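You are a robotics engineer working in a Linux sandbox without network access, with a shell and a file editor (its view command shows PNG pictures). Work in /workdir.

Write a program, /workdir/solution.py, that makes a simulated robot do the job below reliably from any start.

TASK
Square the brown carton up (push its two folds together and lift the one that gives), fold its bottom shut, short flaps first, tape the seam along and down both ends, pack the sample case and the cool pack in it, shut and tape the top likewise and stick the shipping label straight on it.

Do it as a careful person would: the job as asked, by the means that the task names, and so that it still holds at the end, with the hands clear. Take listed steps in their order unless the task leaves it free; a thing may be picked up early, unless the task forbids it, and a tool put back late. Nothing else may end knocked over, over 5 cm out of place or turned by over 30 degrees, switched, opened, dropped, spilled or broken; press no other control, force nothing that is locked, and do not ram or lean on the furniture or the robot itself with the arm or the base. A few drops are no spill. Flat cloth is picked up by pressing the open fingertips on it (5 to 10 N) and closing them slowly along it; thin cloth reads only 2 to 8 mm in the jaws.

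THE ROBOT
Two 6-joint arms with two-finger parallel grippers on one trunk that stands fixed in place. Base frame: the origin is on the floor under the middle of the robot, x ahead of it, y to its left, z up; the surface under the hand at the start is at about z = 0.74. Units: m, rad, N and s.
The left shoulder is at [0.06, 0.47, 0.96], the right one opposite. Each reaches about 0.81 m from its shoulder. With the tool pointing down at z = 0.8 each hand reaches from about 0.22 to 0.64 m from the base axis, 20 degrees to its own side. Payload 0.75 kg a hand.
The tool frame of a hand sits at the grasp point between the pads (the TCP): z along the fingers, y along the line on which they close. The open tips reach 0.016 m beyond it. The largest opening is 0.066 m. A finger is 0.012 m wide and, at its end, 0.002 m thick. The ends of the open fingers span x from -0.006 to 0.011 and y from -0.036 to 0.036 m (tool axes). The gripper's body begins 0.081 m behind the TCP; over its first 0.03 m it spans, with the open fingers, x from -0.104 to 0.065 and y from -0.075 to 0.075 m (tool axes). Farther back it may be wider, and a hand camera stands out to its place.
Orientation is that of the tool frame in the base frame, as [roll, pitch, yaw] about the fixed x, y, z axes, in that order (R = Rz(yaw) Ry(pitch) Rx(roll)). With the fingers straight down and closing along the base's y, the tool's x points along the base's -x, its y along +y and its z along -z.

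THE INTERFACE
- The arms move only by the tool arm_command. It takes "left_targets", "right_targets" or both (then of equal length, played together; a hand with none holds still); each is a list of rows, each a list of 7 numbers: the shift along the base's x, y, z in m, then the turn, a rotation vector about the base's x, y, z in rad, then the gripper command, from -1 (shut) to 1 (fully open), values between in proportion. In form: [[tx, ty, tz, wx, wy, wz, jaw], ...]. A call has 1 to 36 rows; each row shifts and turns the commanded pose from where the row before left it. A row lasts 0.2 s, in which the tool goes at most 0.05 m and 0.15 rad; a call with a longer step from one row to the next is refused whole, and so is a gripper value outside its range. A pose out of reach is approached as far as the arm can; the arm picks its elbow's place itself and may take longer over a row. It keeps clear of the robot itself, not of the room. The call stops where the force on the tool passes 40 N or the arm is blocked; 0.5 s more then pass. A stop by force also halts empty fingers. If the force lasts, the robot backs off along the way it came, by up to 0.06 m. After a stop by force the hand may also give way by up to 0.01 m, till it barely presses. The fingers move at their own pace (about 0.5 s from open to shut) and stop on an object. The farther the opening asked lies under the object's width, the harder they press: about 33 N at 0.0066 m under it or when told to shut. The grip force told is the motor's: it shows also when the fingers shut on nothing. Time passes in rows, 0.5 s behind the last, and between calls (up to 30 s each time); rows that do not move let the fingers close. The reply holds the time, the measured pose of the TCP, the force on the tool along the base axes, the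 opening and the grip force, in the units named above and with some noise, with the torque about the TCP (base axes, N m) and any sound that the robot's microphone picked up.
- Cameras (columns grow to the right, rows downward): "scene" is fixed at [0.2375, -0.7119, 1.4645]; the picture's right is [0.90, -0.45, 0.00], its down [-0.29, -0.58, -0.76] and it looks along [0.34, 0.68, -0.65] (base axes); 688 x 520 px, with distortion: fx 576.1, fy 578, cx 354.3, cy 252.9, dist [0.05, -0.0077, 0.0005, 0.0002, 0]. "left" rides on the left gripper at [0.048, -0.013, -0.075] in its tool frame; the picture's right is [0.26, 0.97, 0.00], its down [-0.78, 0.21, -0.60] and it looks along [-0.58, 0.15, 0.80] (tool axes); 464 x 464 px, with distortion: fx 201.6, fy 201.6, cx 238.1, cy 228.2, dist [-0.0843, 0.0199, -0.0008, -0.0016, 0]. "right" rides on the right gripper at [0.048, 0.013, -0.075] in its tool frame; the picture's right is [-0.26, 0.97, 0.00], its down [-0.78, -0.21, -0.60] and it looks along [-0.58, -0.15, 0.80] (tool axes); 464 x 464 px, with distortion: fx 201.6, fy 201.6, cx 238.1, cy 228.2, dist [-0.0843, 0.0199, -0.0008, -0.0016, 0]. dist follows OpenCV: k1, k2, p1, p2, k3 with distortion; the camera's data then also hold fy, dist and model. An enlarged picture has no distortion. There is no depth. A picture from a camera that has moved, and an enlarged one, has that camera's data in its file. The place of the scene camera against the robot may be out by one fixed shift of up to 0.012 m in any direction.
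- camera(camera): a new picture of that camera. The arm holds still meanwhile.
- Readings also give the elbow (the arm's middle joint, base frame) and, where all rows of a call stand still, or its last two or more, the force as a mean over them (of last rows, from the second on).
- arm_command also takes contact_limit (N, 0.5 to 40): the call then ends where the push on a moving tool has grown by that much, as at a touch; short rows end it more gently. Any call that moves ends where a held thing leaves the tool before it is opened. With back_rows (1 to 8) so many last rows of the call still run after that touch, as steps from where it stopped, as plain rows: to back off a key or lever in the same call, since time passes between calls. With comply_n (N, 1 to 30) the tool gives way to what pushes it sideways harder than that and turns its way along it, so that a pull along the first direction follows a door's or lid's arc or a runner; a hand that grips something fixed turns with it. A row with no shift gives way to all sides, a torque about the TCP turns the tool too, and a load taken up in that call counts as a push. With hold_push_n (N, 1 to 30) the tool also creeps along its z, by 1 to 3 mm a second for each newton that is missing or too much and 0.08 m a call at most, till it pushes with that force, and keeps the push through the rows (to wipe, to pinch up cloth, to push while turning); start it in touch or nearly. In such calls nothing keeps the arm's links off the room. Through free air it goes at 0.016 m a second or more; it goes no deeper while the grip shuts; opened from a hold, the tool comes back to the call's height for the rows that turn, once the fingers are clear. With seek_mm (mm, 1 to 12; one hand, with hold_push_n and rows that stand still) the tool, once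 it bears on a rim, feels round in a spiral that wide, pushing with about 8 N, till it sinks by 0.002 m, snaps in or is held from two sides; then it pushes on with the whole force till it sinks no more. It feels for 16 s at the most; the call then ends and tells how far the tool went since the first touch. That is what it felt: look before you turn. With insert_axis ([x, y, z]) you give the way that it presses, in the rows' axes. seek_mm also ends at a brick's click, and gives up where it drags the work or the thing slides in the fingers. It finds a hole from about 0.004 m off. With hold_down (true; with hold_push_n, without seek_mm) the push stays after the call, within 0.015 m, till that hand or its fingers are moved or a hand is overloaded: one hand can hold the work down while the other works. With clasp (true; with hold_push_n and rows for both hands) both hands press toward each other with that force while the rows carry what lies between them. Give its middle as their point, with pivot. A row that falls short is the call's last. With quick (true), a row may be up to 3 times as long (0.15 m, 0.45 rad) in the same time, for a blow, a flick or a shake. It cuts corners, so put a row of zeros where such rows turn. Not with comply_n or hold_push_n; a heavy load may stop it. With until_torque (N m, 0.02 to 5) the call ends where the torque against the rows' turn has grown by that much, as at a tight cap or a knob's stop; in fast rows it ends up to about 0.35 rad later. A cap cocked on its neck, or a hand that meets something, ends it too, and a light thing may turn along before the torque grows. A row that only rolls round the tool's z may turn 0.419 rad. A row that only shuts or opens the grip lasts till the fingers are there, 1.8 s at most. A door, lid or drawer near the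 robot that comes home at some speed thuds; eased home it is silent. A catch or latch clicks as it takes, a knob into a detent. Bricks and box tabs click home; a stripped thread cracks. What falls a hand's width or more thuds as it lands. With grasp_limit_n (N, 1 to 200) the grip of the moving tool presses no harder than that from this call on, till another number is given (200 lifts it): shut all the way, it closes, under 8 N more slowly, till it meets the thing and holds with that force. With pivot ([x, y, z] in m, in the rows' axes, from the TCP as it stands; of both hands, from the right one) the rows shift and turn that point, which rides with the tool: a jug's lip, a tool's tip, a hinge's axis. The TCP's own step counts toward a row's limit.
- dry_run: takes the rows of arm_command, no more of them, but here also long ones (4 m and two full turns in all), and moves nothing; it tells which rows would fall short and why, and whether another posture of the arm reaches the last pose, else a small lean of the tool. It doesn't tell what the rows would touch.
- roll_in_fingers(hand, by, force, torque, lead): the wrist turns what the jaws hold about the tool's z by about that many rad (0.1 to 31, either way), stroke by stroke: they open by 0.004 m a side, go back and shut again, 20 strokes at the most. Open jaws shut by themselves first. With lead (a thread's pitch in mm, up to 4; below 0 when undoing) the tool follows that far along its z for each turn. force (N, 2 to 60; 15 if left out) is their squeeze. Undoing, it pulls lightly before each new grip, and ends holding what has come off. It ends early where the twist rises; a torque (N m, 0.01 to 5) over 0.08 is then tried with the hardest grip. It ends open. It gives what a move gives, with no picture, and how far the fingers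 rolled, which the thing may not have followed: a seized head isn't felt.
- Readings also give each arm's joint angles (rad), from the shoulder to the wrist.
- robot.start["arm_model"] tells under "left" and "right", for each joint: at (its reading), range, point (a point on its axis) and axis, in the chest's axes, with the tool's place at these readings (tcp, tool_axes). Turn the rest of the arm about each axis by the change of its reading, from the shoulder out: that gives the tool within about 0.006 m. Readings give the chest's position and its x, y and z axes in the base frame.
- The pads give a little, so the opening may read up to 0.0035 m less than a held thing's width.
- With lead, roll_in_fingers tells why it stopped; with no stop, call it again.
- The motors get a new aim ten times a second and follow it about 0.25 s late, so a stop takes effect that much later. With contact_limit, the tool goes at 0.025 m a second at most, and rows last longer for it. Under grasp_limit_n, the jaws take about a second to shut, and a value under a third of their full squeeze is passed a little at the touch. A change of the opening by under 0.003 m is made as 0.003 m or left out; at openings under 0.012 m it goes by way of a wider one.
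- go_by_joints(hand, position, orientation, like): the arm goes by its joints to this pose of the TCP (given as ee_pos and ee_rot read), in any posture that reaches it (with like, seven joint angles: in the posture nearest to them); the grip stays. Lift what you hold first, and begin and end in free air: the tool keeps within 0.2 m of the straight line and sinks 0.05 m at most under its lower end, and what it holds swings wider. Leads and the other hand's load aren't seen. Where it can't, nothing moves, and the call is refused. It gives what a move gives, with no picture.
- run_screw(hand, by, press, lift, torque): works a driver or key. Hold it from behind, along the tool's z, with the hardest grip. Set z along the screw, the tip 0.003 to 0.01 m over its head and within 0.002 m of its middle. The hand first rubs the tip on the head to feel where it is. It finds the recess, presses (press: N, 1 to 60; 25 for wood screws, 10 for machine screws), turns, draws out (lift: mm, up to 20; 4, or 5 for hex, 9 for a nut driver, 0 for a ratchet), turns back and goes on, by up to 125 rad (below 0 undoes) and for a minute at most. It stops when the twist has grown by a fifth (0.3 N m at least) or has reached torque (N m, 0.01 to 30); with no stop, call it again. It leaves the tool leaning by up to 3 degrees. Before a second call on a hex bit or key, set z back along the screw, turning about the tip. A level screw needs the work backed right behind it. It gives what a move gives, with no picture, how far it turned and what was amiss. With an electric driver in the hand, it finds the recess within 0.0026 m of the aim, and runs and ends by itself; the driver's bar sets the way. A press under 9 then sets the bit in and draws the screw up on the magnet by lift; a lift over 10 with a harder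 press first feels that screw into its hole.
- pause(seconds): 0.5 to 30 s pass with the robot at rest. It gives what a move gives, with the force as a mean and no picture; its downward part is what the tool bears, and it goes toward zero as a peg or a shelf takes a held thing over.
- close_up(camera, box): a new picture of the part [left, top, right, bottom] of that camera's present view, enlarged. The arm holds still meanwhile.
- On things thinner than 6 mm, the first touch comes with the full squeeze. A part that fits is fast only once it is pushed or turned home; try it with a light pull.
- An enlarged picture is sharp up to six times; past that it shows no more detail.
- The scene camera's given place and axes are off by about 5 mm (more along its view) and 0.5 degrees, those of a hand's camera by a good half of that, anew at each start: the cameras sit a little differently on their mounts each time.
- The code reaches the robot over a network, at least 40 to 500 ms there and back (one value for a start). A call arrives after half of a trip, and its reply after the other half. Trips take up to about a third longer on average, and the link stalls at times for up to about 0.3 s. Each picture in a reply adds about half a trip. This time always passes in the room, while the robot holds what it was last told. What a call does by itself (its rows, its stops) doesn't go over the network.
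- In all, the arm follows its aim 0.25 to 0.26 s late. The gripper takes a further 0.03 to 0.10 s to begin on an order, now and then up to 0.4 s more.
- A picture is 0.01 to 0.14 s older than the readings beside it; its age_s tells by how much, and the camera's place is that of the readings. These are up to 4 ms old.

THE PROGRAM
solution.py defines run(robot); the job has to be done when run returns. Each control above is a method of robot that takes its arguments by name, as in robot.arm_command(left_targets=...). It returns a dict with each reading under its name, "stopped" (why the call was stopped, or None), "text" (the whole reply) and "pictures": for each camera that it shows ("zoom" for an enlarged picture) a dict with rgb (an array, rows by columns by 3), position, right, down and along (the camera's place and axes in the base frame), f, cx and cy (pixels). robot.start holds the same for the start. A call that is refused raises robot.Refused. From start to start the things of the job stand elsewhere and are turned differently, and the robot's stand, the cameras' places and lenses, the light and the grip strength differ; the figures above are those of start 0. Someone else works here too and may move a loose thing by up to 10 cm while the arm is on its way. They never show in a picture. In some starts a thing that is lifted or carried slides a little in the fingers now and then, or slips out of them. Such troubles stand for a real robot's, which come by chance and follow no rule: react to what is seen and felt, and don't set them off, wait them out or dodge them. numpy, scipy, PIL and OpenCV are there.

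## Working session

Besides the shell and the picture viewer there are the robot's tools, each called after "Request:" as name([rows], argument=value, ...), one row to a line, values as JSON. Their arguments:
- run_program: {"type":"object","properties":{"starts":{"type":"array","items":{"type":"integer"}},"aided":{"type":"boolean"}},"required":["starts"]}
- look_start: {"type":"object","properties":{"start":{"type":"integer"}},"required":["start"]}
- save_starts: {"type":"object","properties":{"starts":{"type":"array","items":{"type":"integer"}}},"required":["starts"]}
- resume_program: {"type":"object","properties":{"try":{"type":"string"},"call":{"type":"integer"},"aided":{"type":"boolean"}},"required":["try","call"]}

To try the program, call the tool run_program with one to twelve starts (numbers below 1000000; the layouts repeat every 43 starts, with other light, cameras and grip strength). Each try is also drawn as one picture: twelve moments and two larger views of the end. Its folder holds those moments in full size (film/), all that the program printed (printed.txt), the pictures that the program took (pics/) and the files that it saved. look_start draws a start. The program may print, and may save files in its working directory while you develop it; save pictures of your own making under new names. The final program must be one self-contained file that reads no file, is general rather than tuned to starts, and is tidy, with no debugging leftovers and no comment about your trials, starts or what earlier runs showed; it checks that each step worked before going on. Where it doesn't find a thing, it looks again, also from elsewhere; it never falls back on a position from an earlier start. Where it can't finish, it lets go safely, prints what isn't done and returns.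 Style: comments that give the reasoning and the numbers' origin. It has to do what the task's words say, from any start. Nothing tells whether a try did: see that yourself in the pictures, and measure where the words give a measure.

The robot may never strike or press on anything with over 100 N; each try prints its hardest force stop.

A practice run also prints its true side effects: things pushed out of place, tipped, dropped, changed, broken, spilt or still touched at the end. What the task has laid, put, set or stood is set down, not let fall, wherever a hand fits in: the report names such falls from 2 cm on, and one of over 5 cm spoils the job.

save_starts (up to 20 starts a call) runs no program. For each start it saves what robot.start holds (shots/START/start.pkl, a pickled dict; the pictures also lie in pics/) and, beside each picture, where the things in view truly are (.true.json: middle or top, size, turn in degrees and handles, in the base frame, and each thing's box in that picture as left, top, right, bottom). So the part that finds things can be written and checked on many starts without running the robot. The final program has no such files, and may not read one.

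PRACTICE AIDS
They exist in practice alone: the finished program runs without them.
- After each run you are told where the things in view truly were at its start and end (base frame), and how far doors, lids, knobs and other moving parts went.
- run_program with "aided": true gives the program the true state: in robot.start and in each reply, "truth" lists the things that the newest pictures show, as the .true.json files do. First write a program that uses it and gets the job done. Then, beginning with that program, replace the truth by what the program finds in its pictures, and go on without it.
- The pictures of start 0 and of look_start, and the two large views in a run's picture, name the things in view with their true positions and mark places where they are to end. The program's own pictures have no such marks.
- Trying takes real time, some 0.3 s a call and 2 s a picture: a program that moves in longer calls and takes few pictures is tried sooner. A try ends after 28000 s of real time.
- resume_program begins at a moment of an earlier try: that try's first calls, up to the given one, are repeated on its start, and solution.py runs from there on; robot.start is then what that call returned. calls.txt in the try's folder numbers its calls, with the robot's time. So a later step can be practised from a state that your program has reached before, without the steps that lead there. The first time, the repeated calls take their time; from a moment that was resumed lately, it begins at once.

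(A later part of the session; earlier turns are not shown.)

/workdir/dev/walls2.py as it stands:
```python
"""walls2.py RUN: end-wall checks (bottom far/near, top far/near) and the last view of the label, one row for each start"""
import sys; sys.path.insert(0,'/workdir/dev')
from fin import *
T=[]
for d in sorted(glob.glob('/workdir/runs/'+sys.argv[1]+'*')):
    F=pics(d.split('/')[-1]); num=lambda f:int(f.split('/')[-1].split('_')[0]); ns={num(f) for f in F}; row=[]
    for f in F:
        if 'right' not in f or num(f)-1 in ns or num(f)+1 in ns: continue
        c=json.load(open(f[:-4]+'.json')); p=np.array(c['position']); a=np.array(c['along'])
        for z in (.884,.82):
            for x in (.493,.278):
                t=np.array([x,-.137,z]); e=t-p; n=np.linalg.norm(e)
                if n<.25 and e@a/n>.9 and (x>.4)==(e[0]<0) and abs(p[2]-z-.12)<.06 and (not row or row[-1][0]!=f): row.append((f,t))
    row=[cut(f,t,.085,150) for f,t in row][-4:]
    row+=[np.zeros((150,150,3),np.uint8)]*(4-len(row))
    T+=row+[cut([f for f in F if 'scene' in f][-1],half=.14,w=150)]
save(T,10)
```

```bash
cd /workdir && python3 dev/walls2.py 129 && cat src/50_carton.py
```

```text
# ---------------------------------------------------------------- opening, turning and shifting the carton

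# Where the carton is closed and taped, its seam pointing at the robot: farther off the gun does not reach the far
# wall, nearer by it has no room between the near wall and the trunk.
BENCH = placed(0.385, -0.135, TABLE, rad(-2))
# There, but turned so that each hand can come straight at one of its ends.
ASKEW = placed(0.375, -0.13, TABLE, rad(-75))
# The crease about which the right wall rises, in the axes of the flat carton.
HINGE = V(0.1, 0, 0.004)
# Where the left fingertips come down: 9 mm clear of the left fold, as they reach 9 mm toward it.
STOP = -0.123
# Where the flat carton is pressed on to drag it: in its middle, and 3 cm inside its right end.
FLAT_MIDDLE, FLAT_END = WIDTH / 2, 0.22
# How the carton is opened: its corner angle, the left hand's push, the right one's toward it and along the wall (N).
OPENING = ((2, 6, 8, 0), (10, 13, 15, 0), (22, 11, 13, 0), (40, 4, 5, 2), (48, 2, 2, 4), (80, 2, 2, 4), (92, 3, 2, 7))


def left_stop(roll, x, z, corner, force=0):
    """The shut left fingers as a stop at the left fold, in the axes of the flat carton. They lean out of the way
    of the wall as that rises, and push a little downward so as not to ride over the fold."""
    tilt = np.interp(corner, (40, 80, 92), (20, 40, 50))
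    return tip_at(V(x, 0, z), rx(rad(roll)) @ lean(tilt, 0, -1), SHUT, force * V(1, 0, -0.2))


def claw_at(x, z, push=ZERO):
    """The outer finger of the open right hand at the right fold. It leans, as the fold opens only under an edge."""
    R = lean(22, 180) @ rz(-SQUARE)
    return tip_at(V(x, 0, z) - 0.033 * R[:, 1] * np.sign(R[0, 1]), R, OPEN, push)


def lifting(hinge, corner, slide=0, squeeze=0, down=0, beyond=0):
    """The claw on the arc of the right fold: it pushes toward the left fold, and along the wall to stay hooked in."""
    wall = V(np.cos(rad(corner)), 0, np.sin(rad(corner)))
    x, _, z = hinge + slide * X + (WIDTH + beyond) * wall
    return claw_at(x, z, -squeeze * unit(LENGTH * X + WIDTH * wall) - down * wall)


def squaring_ways(slide, corner):
    """The ways that each hand may take if the carton slides this far to make room for the left one."""
    stops = ((STOP, 0.09, corner), (STOP, 0.002, corner), (STOP + slide, 0.016, 92), (slide - 0.13, 0.05, 90), (slide - 0.17, 0.12, 86))
    outside = lifting(HINGE + 0.02 * X, corner)
    return dict(left={roll: [left_stop(roll, *stop) for stop in stops] for roll in (0, -16, 16)},
                right={0: [outside.but(shift=0.08 * Z), outside.but(shift=-0.007 * Z), lifting(HINGE, max(corner, 40)),
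                           lifting(HINGE, 92, slide), lifting(HINGE, 134, slide)]})


def turning_path(start, end, corners, lift):
    """Poses from one stance to another; in between, the corners keep so far off the table, and clear of the trunk."""
    between = [start.toward(end, f) for f in np.linspace(0, 1, 7)]
    return [start] + [pose.but(shift=V(max(0, TRUNK_FRONT - x), 0, TABLE + lift - z))
                      for pose in between for x, _, z in [(pose @ corners).min(0)]] + [end]


class CartonWork(Cell):
    claw_height = 0.0005        # how much higher than planned the claw first meets the right fold

    def take_stock(self):
        """After a mishap, see from several sides which state the carton is in."""
        carton, views, fits = self.carton, [self.view(name) for name in CAMERAS], []
        for h in HANDS:
            if not self.arm[h].held:
                views += filter(None, [self.view_from_elsewhere(h, carton.pose.p, 0.35)])
                self.rest(h)
        for state in carton.variants():
            carton.state = state
            fits.append((self.measure(carton, views), carton.state))
        # A later variant has more freedom, so it has to fit clearly better.
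        best = max(share for share, _ in fits)
        carton.state = next(state for share, state in fits if share >= best - 0.03)
        if best:
            carton.former = []

    def clearance(self, spots, stance=None):
        """How far the carton would be from the other things at these spots, both as it is and in another stance;
        what is lower than 15 mm does not count."""
        carton = self.carton
        outline = np.vstack([corners for _, corners in carton.shape(carton.x)])
        outline = np.vstack([outline, carton.frame(carton.x, stance) @ carton.pose.inv() @ outline])
        low, high = [f(carton.spot.inv() @ outline, 0) for f in (np.min, np.max)]
        rim = V(*[(x, y, 0.015) for x in np.linspace(low[0], high[0], 7) for y in np.linspace(low[1], high[1], 7)])
        return self.gaps([(spot @ rim, np.zeros(len(rim))) for spot in spots], [self.carton]).min()

    def squaring_room(self, spot):
        """The margin that the hands have for squaring the carton at a spot, and the slide that gives it."""
        if self.gaps([(spot @ V((STOP, 0, 0.015), (STOP - 0.01, 0, 0.015)), np.zeros(2))], [self.carton])[0] < 0.005:
            return -1, 0        # the left fingertips would not get down to the table
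        return max(((min(max(self.rate(h, [spot @ pose for pose in way], [self.carton])[0] for way in ways.values())
                         for h, ways in squaring_ways(slide, deg(self.carton.x[3])).items()), slide) for slide in (0.08, 0.11, 0.04, 0)),
                   key=lambda t: min(t[0], 0.12))

    def lay_out(self):
        """Turn and drag the flat carton to where both hands have room to work on it, unless it lies there."""
        for _ in range(5):
            here = self.carton.spot
            best = (self.squaring_room(here)[0] + 0.04, here, here)
            turns = [placed(*here.p, yaw) for yaw in rad((-95, -85, -75)) if abs(yaw - here.yaw) > rad(7)]
            turns = [turned for turned in turns if any(self.rate('right', [here @ pose for pose in way], [self.carton])[0] > 0
                                                       for way in self.dragging_ways(turned, FLAT_END).values())]
            routes = [(turned, placed(x, here.p[1] + dy, TABLE, turned.yaw)) for turned in [here] + turns
                      for x in np.arange(max(0.33, self.edge + 0.05), 0.44, 0.02) for dy in np.arange(-0.06, 0.07, 0.02)]
            for turned, spot in sorted(routes, key=lambda route: 3 * apart(here, route[0]) + apart(*route)):
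                if best[0] < 0.13 and self.clearance(dense([here, turned, spot])[1:]) > min(0.005, self.clearance([here]) - 0.002):
                    best = max(best, (self.squaring_room(spot)[0] - 0.02 * (turned is not here), turned, spot), key=lambda t: t[0])
            _, turned, spot = best
            if spot is here:
                return
            self.drag(*((spot, FLAT_MIDDLE) if turned is here else (turned, FLAT_END)))

    def dragging_ways(self, spot, x):
        """The ways, in the carton's axes, on which the right hand may press it flat at x and take it to a spot."""
        here, corner = self.carton.spot, self.carton.x[3]
        risen = WIDTH * V(np.cos(corner) - 1, 0, np.sin(corner))
        bearing = deg(np.arctan2(*(here @ (x * X) - self.arm['right'].shoulder)[1::-1]) - here.yaw)
        presses = [tip_at(V(x, y, 0.012), lean(tilt, bearing, -1), OPEN) for y in (0, -0.04) for tilt in (10, 25, 35)]
        return dict(enumerate([press.but(shift=risen + 0.085 * Z), press, here.inv() @ spot @ press] for press in presses))

    def drag(self, spot, x):
        """The fingertips grip card better than the table does, so it follows them: straight if they press on its
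        middle, and round its middle if they press on its end."""
        carton, ways = self.carton, self.dragging_ways(spot, x)
        above, press, _ = ways[self.approach(carton, lambda: carton.spot, right=ways)['right']]
        self.settle(dict(right=carton.spot @ above.but(shift=-0.06 * Z)))
        self.confirm(carton)
        self.settle(dict(right=carton.spot @ press.but(shift=0.015 * Z)))
        press = press.but(shift=self.feel(dict(right=carton.spot @ press))['right'] * Z)
        self.bear(dict(right=[carton.spot.toward(spot, f) @ press.but(push=-12 * Z) for f in (0, 0.15, 0.4, 0.7, 1, 1)]), 7, jam=0.04)
        self.move(dict(right=[spot @ press, spot @ above]))
        carton.put(spot)
        carton.expect(corner=(min(deg(carton.x[3]), 40), deg(carton.x[3]) / 3))
        self.find(carton)

    def square(self):
        """Push the two folds together and lift the right one, then fold it well over so that it springs back square."""
        carton = self.carton
        if carton.x[3] > rad(80):
            return
        if carton.x[3] < rad(12) or self.squaring_room(carton.spot)[0] < 0:
            self.lay_out()
        room, slide = self.squaring_room(carton.spot)
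        if room < TIGHT:
            raise Trouble('there is no room to square the carton')
        roll = self.approach(carton, lambda: carton.spot, **squaring_ways(slide, deg(carton.x[3])))['left']
        spot, start, stop_at = carton.spot, max(2, deg(carton.x[3])), partial(left_stop, roll)
        outside = lifting(HINGE + 0.02 * X, start)

        def go(step, **ways):
            self.move({h: [spot @ pose for pose in way] for h, way in ways.items()}, step=step)

        def off(h, pose):
            return spot.inv() @ (self.read(h) @ (TIP * Z)) - pose @ (TIP * Z)

        def tips():
            return off('left', stop_at(0, 0, start)), off('right', claw_at(0, 0))

        def meet_fold(height):
            """Nudge the carton against the left hand. More than a touch would bend the arm off the fold's height."""
            self.settle(dict(left=spot @ stop_at(STOP, low, start), right=spot @ outside.but(shift=(height + 0.005) * Z)), step=0.008)
            rise = 0
            for x in (0.015, 0.008, 0.002, *np.arange(-0.002, -0.024, -0.003)):
                pose = lifting(HINGE + V(x, 0, height), start)
                go(0.005, right=[pose.but(shift=rise * Z)])
                lag = off('right', pose)
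                rise -= 0.7 * lag[2]
                if x < -0.004 and lag[0] - tips()[0][0] + STOP > 0.0045:
                    return True
            return False

        def open_to(corners):
            ways = dict(left=[], right=[])
            for corner in corners:
                push, squeeze, down = [np.interp(max(corner, 2 * start - 4), *np.transpose(OPENING)[[0, k]]) for k in (1, 2, 3)]
                moved = slide * np.interp(corner, (max(40, start), 84), (0, 1))
                ways['left'].append(stop_at(x + moved, low + np.interp(corner, (40, 48, 80, 92), (0, 0.006, 0.01, 0.014)), corner, push))
                ways['right'].append(lifting(hinge, corner, moved, squeeze, down))
            go(0.005 if corners[-1] < 30 else 0.01, **ways)

        # The folds are only 7 mm thick, so the hands feel for the table.
        self.settle(dict(left=spot @ stop_at(STOP, 0.02, start), right=spot @ outside.but(shift=0.012 * Z)))
        self.confirm(carton)
        felt = self.feel(dict(left=spot @ stop_at(STOP, 0, start), **dict(right=spot @ claw_at(0.265, 0)) if start < 6 else {}))
        low, height = felt['left'] + 0.0005, felt.get('right', 0) + self.claw_height
        if max(abs(low), abs(height)) > 0.009:
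            raise Trouble('the fingers did not come down on the table beside the carton')
        # Met above its hinge while the left one is met below, the right fold is the one that gives.
        for _ in range(5):
            go(0.008, left=[stop_at(STOP, low + 0.008, start)], right=[outside.but(shift=(height + 0.012) * Z)])
            self.trim(*HANDS)
            if not meet_fold(height):
                height -= 0.003
                continue
            left, right = tips()
            x, hinge = left[0], V(right[0] - WIDTH * np.cos(rad(start)), 0, HINGE[2] + height)
            open_to([start, min(start + 8, 86), min(start + 20, 90)])
            # The folds come 6 mm closer as it opens, and more if it stood open; far more means that a tip has slid over.
            closer = norm(left - right) - norm(np.subtract(*tips()))
            if closer > 0.018 + 0.03 * np.sin(rad(start)):
                self.claw_height -= 0.001
                raise Trouble('a fingertip has slid over its fold')
            if closer > 0.0035:
                break
            open_to([start])
            height += 0.002
        else:
            raise Trouble('neither fold gives')
        open_to([corner for corner in (40, 48, 56, 64, 72, 80, 86, 92) if corner > min(start + 20, 90)])
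        # Once the left hand is gone, only the claw's weight on the upright wall keeps the carton from sliding away.
        hinge = hinge + off('right', lifting(hinge, 92, slide))[2] * Z
        go(0.005, right=[lifting(hinge, 94, slide, 2, 9)])
        go(0.015, left=squaring_ways(slide, start)['left'][roll][-2:] + [stop_at(slide - 0.22, 0.24, 60)],
           right=[lifting(hinge, corner, slide, 1, 8) for corner in (98, 103)])
        go(0.01, right=[lifting(hinge, corner, slide, 1, 5) for corner in (110, 118, 126, 134)])
        self.pause(8)       # the creases set with time
        go(0.01, right=[lifting(hinge, corner, slide, beyond=beyond) for corner, beyond in (
            (126, 0.002), (116, 0.003), (106, 0.004), (96, 0.006), (86, 0.012), (76, 0.03), (72, 0.08))])
        carton.put(spot.but(shift=spot.R @ X * (slide - 0.012)))
        carton.expect(corner=(90, 20))
        if not self.look(carton) or abs(carton.x[3] - SQUARE) > rad(10):
            raise Trouble('the carton has not opened up square')

    def clasp(self, stance, spots, wall, lift=0.015, enough=0.1):
        """Clasp the carton between the shut fingertips of both hands and take it into a stance, at most a quarter turn
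        away, at the first of the spots that leaves the hands enough room. wall is the one that faces left."""
        carton = self.carton
        (box, half), = carton.bounds()
        corners = carton.pose.inv() @ box @ block(ZERO, half)
        outward = dict(left=OUTWARD[wall], right=-OUTWARD[wall])

        def path(spot):
            return turning_path(carton.pose, carton.frame(np.r_[spot.p[:2], spot.yaw, carton.x[3:]], stance), corners, lift)

        def clasps(h, spot):
            # The fingers point at the wall's middle and, half way through the turn, downward.
            n, poses = outward[h], path(spot)
            down = frame(n, x=-poses[len(poses) // 2].R[2])[:, 0]
            # The open tube is held off its middle, so that the squeeze works against its springing flat.
            aside = -0.01 * Z if wall == LEFT else 0.006 * n[0] * Y
            for slant, swing, side in product((35, 25, 45), (0, -15, 15, -30, 30), (-1, 1)):
                toward = rot(n * rad(swing)) @ down
                R = frame(toward * np.sin(rad(slant)) - n * np.cos(rad(slant)), x=side * toward)
                if slant < 40 or side < 0:
                    yield tip_at(n * (REACH[wall] + BOARD / 2) + aside - leading_corner(R, n), R)

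        def way(h, clasp, spot):
            clear, poses = clasp.but(shift=0.03 * outward[h]), path(spot)
            return [(poses[0] @ clear).but(shift=0.06 * Z), poses[0] @ clear] + [pose @ clasp for pose in poses[::2]] + [poses[-1] @ clear]

        best = (-np.inf, None, None)
        for spot in spots:
            if self.clearance([spot], stance) > min(0.003, self.clearance([carton.spot]) - 0.002):
                rated = {h: max(((self.rate(h, way(h, c, spot), [carton])[0], c) for c in clasps(h, spot)), key=lambda t: min(t[0], 0.15))
                         for h in HANDS}
                room = min(room for room, _ in rated.values())
                if room > best[0] + 0.02:
                    best = room, spot, rated
                if best[0] > enough:
                    break
        _, spot, rated = best
        if not rated:
            raise Trouble('there is no room to turn the carton')
        clasp = {h: rated[h][1] for h in HANDS}
        self.approach(carton, lambda: carton.pose, **{h: {0: [carton.pose.inv() @ p for p in way(h, clasp[h], spot)]} for h in HANDS})
        poses = path(spot)
        self.settle({h: [poses[0] @ clasp[h].but(shift=gap * outward[h]) for gap in (0.03, 0.015)] for h in HANDS})
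        self.confirm(carton)
        poses, carton.former = path(spot), [carton.state]
        carton.put(spot)
        carton.expect(stance)
        # 6 N hold the carton against turning between the tips; more would shear it.
        pressed = {h: clasp[h].but(push=-6 * outward[h]) for h in HANDS}
        self.move({h: poses[0] @ pressed[h] for h in HANDS}, step=0.005)
        self.move({h: [pose @ pressed[h] for pose in poses[1:]] for h in HANDS}, step=0.012, turn=0.07)
        self.move({h: [poses[-1] @ clasp[h].but(shift=gap * outward[h]) for gap in (0, 0.03)] for h in HANDS}, step=0.01)
        self.rest(*HANDS)
        if not self.look(carton):
            raise Trouble('the carton has not come along')
        carton.former = []

    def bottom_up(self):
        carton = self.carton
        if carton.stance == 'tube':
            self.square()
            here = placed(*carton.pose.p[:2], TABLE, carton.x[2])
            carton.expect(corner=(deg(carton.x[3]), 10), upper=(0, 2), lower=(0, 2))
            spots = [ASKEW, here] + [here.toward(placed(0.37, y, TABLE, rad(-85)), 0.7) for y in (here.p[1], -0.13)]
            self.clasp('legs', [self.on_table(spot) for spot in spots], NEAR)

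    def tip(self, stance):
        """One of the two quarter turns, toward the robot, that bring the taped bottom down. The second one ends with
        the hands low among the other things, so the first keeps to the spot that serves it best: a little askew,
        which has the left hand clear of the label and eases its reach."""
        carton, (yaws, enough) = self.carton, dict(end=((15, 0), 0.04), over=((0, -15, 15), 0.1))[stance]
        if carton.stance != stance:
            self.clasp(stance, [placed(0.39, y, TABLE, rad(yaw)) for yaw in yaws
                                for y in (-0.13, -0.11, -0.15, -0.09, -0.17, -0.19, -0.21)], LEFT, enough=enough)
        if stance == 'over':
            carton.expect('upright', upper=(0, 3), lower=(90, 0.5))

    def shift(self, flap, spots, lift):
        """Take the carton through some spots by one of its standing flaps."""
        carton, n = self.carton, OUTWARD[flap]
        pinches = {(tilt, side): Pose(n * REACH[flap] + 0.04 * Z, rot(n * rad(tilt)) @ frame(-Z, y=side * n), jaw_for(0.035))
                   for tilt in (0, 20, -20) for side in (1, -1)}

        def path():
            return [spot.but(shift=(carton.rim.p[2] - TABLE + lift) * Z) for spot in dense([carton.spot] + spots, 2)]

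        pinch = pinches[self.approach(carton, lambda: carton.rim, right={
            choice: [pinch.but(shift=0.07 * Z), pinch] + [carton.rim.inv() @ pose @ pinch for pose in path()[::2]]
            for choice, pinch in pinches.items()})['right']]
        self.ease('right', carton.rim @ pinch)
        self.grip('right', SHUT, 20)
        if self.width('right') < 0.001:
            raise Trouble('the flap is not between the fingers')
        self.move(dict(right=[pose @ pinch.but(jaw=SHUT) for pose in path()]), step=0.012, turn=0.08)
        carton.put(spots[-1])
        self.settle(dict(right=carton.rim @ pinch.but(jaw=SHUT)), step=0.01)
        self.grip('right', pinch.jaw)
        self.move(dict(right=carton.rim @ pinch.but(shift=0.08 * Z)))
        self.rest('right')
        self.find(carton)

    def bring(self, goal, within=0.012, degrees=4):
        """On its legs the carton is lifted by a long flap and turned where it has room; upright it is slid by a short one.
        Folded flaps give no hold, so then it is clasped. Its place matters less sideways, and less with each try."""
        carton = self.carton
        for slack in (1, 1.2, 1.5, 2, 2):
            if norm((carton.x[:2] - goal.p[:2]) * (1, 0.7)) < slack * within and abs(carton.x[2] - goal.yaw) < slack * rad(degrees):
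                return
            if carton.upper[NEAR if carton.stance == 'upright' else RIGHT] > 15:
                self.clasp(carton.stance, [goal], LEFT, 0.015 * (carton.stance == 'legs'))
            elif carton.stance == 'upright':
                self.shift(NEAR, [goal], 0)
            elif abs(carton.x[2] - goal.yaw) < rad(20):
                self.shift(RIGHT, [goal], 0.015)
            else:
                turns = [[placed(*goal.p + dy * Y, a) for a in (carton.x[2], goal.yaw)] for dy in (0, 0.03, -0.03, 0.06, -0.06)]
                self.shift(RIGHT, max(turns, key=lambda spots: self.clearance(dense(spots, 6))) + [goal], 0.02)
        raise Trouble('the carton does not stay in its place')
```

```bash
cd /workdir && cat dev/dry.py && ls runs/129* && cat runs/129*/*3331*/printed.txt 2>/dev/null | head -50
```

```text
"""planning check without physics: python3 dev/dry.py [layouts]"""
exec(open('/workdir/dev/lib.py').read())
import traceback,os
KNOWN={4:{'brown carton':dict(centre=[.477,-.159],yaw=-106),'red tape gun':dict(centre=[.538,-.477],yaw=-17)},10:{'brown carton':dict(centre=[.45,-.08],yaw=-100)},13:{'red tape gun':dict(centre=[.439,-.53],yaw=-22)},17:{'red tape gun':dict(centre=[.491,-.506],yaw=-14)}}
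try: KNOWN.update(pickle.load(open('/workdir/dev/known.pkl','rb')))
except FileNotFoundError: pass
EDGES=pickle.load(open("/workdir/dev/edges.pkl","rb"))
class Robot:
    class Refused(Exception): pass
    def __init__(s,st): s.start=st
class Dry(Job):
    def __init__(s,n):
        super().__init__(Robot(shot(n))); T={**truth(n),**KNOWN.get(n,{})}; c=T['brown carton']; s.layout=n; s.notes=[]; s.calls=0; s.flips=0
        T.setdefault('red tape gun',dict(centre=[c['centre'][0]+.04,c['centre'][1]-.372],yaw=0))
        for th,k in ((s.carton,'brown carton'),(s.gun,'red tape gun'),(s.label,'shipping label'),(s.case,'sample case'),(s.pack,'cool pack')):
            th.x[:3]=*T[k]['centre'][:2],rad(T[k]['yaw']+90*(th is s.label)); th.seen=True
        if os.environ.get('SEED'):
            g=np.random.default_rng(int(os.environ['SEED'])*100+n); common=g.uniform(-.007,.007,2)
            for th in s.things: th.x[:3]+=np.r_[common+g.uniform(-.003,.003,2),g.uniform(-.015,.015)]
    def call(s,name,**k): s.calls+=1; s.flips+=name=='go_by_joints'; return dict(stopped=None,text='')
    def joints(s,h): return s.arm[h].q if s.arm[h].q is not None else super().joints(h)
    def read(s,h):
        T=s.arm[h].tool(s.arm[h].q); f=sys._getframe(2)
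        if h=='right' and f.f_code.co_name=='meet_fold' and f.f_locals.get('x',1)<-.004: return T.but(shift=s.carton.spot.R@X*.006)
        return T
    def width(s,h): return .022 if getattr(s,'last',None) is s.gun else .051
    def heard(s,x): return True
    def twist(s,h):
        x=(s.carton.rim.inv()@(s.goal(h)@s.arm[h].point))[0]-s.bias[0]
        return 0 if abs(x)>WALL else -np.sign(x)*(1 if s.goal(h).push.any() else .2)
    def check_grip(s,*a): pass
    def view(s,name): s.calls+=1; return s
    def measure(s,*a,**k): return True
    def measure_held(s,*a,**k): return True
    def see_label(s,e,*a): return None if e.p[0]>.5 else e
    size=V(464,464); rgb=np.ones((464,464,3))
    def project(s,p): return np.zeros((len(p),2)),None
    def carry_low(s,end):
        s.track=[]; super().carry_low(end); T=np.array(s.track); del s.track
        if os.environ.get('LOW'): s.notes.append('high%d rest%d'%(1e2*np.linalg.norm(np.diff(T,axis=0),axis=1).sum(),1e2*norm(T[-1]-end@s.arm['right'].point)))
    def survey(s):
        s.rest(*HANDS); s.edge=EDGES[s.layout]; s.furnish()
    def travel(s,h,pose,q=None):
        if q is not None and getattr(s,'rated',.25)<.1 and sys._getframe(1).f_code.co_name!='approach': s.notes.append('(%d)'%(100*s.rated))
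        super().travel(h,pose,q)
    def rate(s,*a):
        r=super().rate(*a); s.rated=r[0]; return r
    def swing(s,h,qs,jaw):
        a=s.arm[h]
        if a.held and a.held[0] is s.gun:
            t=max(abs(np.cross(a.tool(q).R@a.load[1],Z)@a.tool(q).R[:,1]) for q in qs)
            if t>.032: s.notes.append('TQ%d'%(1e3*t))
        if hasattr(s,'track'): s.track+=[a.tool(q)@a.point for q in [a.q]+qs]
        return super().swing(h,qs,jaw)
    def drag(s,spot,x): s.notes.append('drag%s%d'%((1e3*(spot.p-s.carton.spot.p)[:2]).round(),deg(spot.yaw-s.carton.spot.yaw))); super().drag(spot,x)
    def move(s,ways,**k):
        super().move(ways,**k); g=s.gap_to_partner('left',[s.cloud('left',s.arm['left'].q,s.goal('left').jaw)])[0]
        s.near=min(getattr(s,'near',1),g)
    def feel(s,poses,*a): s.move(poses); return {h:0. for h in poses}
    def approach(s,thing,origin,cameras=CAMERAS,bend=None,**o):
        s.last=thing
        try: c=super().approach(thing,origin,cameras,bend,**o)
        except Trouble:
            s.notes.append('!'+' '.join('%.2f'%max(s.rate(h,[origin()@p for p in w],[thing],bend)[0] for w in o[h].values()) for h in o)); raise
        m=[100*s.rate(h,[origin()@p for p in o[h][k]],[thing],bend)[0] for h,k in c.items()]
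        if min(m)<float(os.environ.get("M",7.5)): s.notes.append('/'.join('%d'%x for x in m))
        return c
def dry(n):
    b=Dry(n); t0=time.time()
    for what,step,*a in b.steps()[:int(os.environ.get('N',99))]:
        k=len(b.notes)
        try: b.near=1; step(*a); b.notes+=['arms%d'%(1e3*b.near)]*int(b.near<.012); b.notes+=['<'+what[:8]+'>']*(len(b.notes)>k)
        except Trouble as e: b.notes.append('TROUBLE %s: %s'%(what,e)); break
    return '%d: '%n+' '.join(b.notes) if b.notes else ''
if __name__=='__main__':
    from multiprocessing import Pool
    with Pool(2) as P:
        for l in P.imap(dry,[int(a) for a in sys.argv[1:]] or range(43)): l and print(l,flush=True)
def explain(b,h,way,skip=()):
    m,q=Job.rate(b,h,way,skip); arm=b.arm[h]; print('rate %.2f'%m)
    for p in way:
        q=arm.solve(p,q); P,r=b.cloud(h,q,-1 if p.jaw is None else p.jaw,False); names=['table','trunk','foot','foot','foot','foot','back','tray'][:len(b.fixtures)]; boxes=list(b.fixtures)
        for t in b.things:
            for x in t.bounds(): boxes.append(x); names.append(t.name)
        g=[]
        for K,half in boxes:
            d=np.abs((P-K.p)@K.R)-half; d=np.linalg.norm(np.maximum(d,0),axis=1)+np.minimum(d.max(1),0)-r; g.append((d.min(),d.argmin()))
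        print(np.round(p.p,3),np.round(q,2),[(names[k],int(1e3*g[k][0]),int(g[k][1])) for k in np.argsort([x[0] for x in g])[:2]])
def upto(n,i):
    b=Dry(n)
    for what,step,*a in b.steps()[:i]: step(*a)
    return b
runs/129_start3289:
calls.txt
film
film.png
pics
printed.txt
solution.py

runs/129_start3312:
calls.txt
film
film.png
pics
printed.txt
solution.py

runs/129_start3315:
calls.txt
film
film.png
pics
printed.txt
solution.py

runs/129_start3318:
calls.txt
film
film.png
pics
printed.txt
solution.py

runs/129_start3321:
calls.txt
film
film.png
pics
printed.txt
solution.py

runs/129_start3324:
calls.txt
film
film.png
pics
printed.txt
solution.py

runs/129_start3328:
calls.txt
film
film.png
pics
printed.txt
solution.py

runs/129_start3330:
calls.txt
film
film.png
pics
printed.txt
solution.py

runs/129_start3331:
calls.txt
film
film.png
pics
printed.txt
solution.py

runs/129_start3334:
calls.txt
film
film.png
pics
printed.txt
solution.py

runs/129_start3344:
calls.txt
film
film.png
pics
printed.txt
solution.py

runs/129_start3349:
calls.txt
film
film.png
pics
printed.txt
solution.py
```

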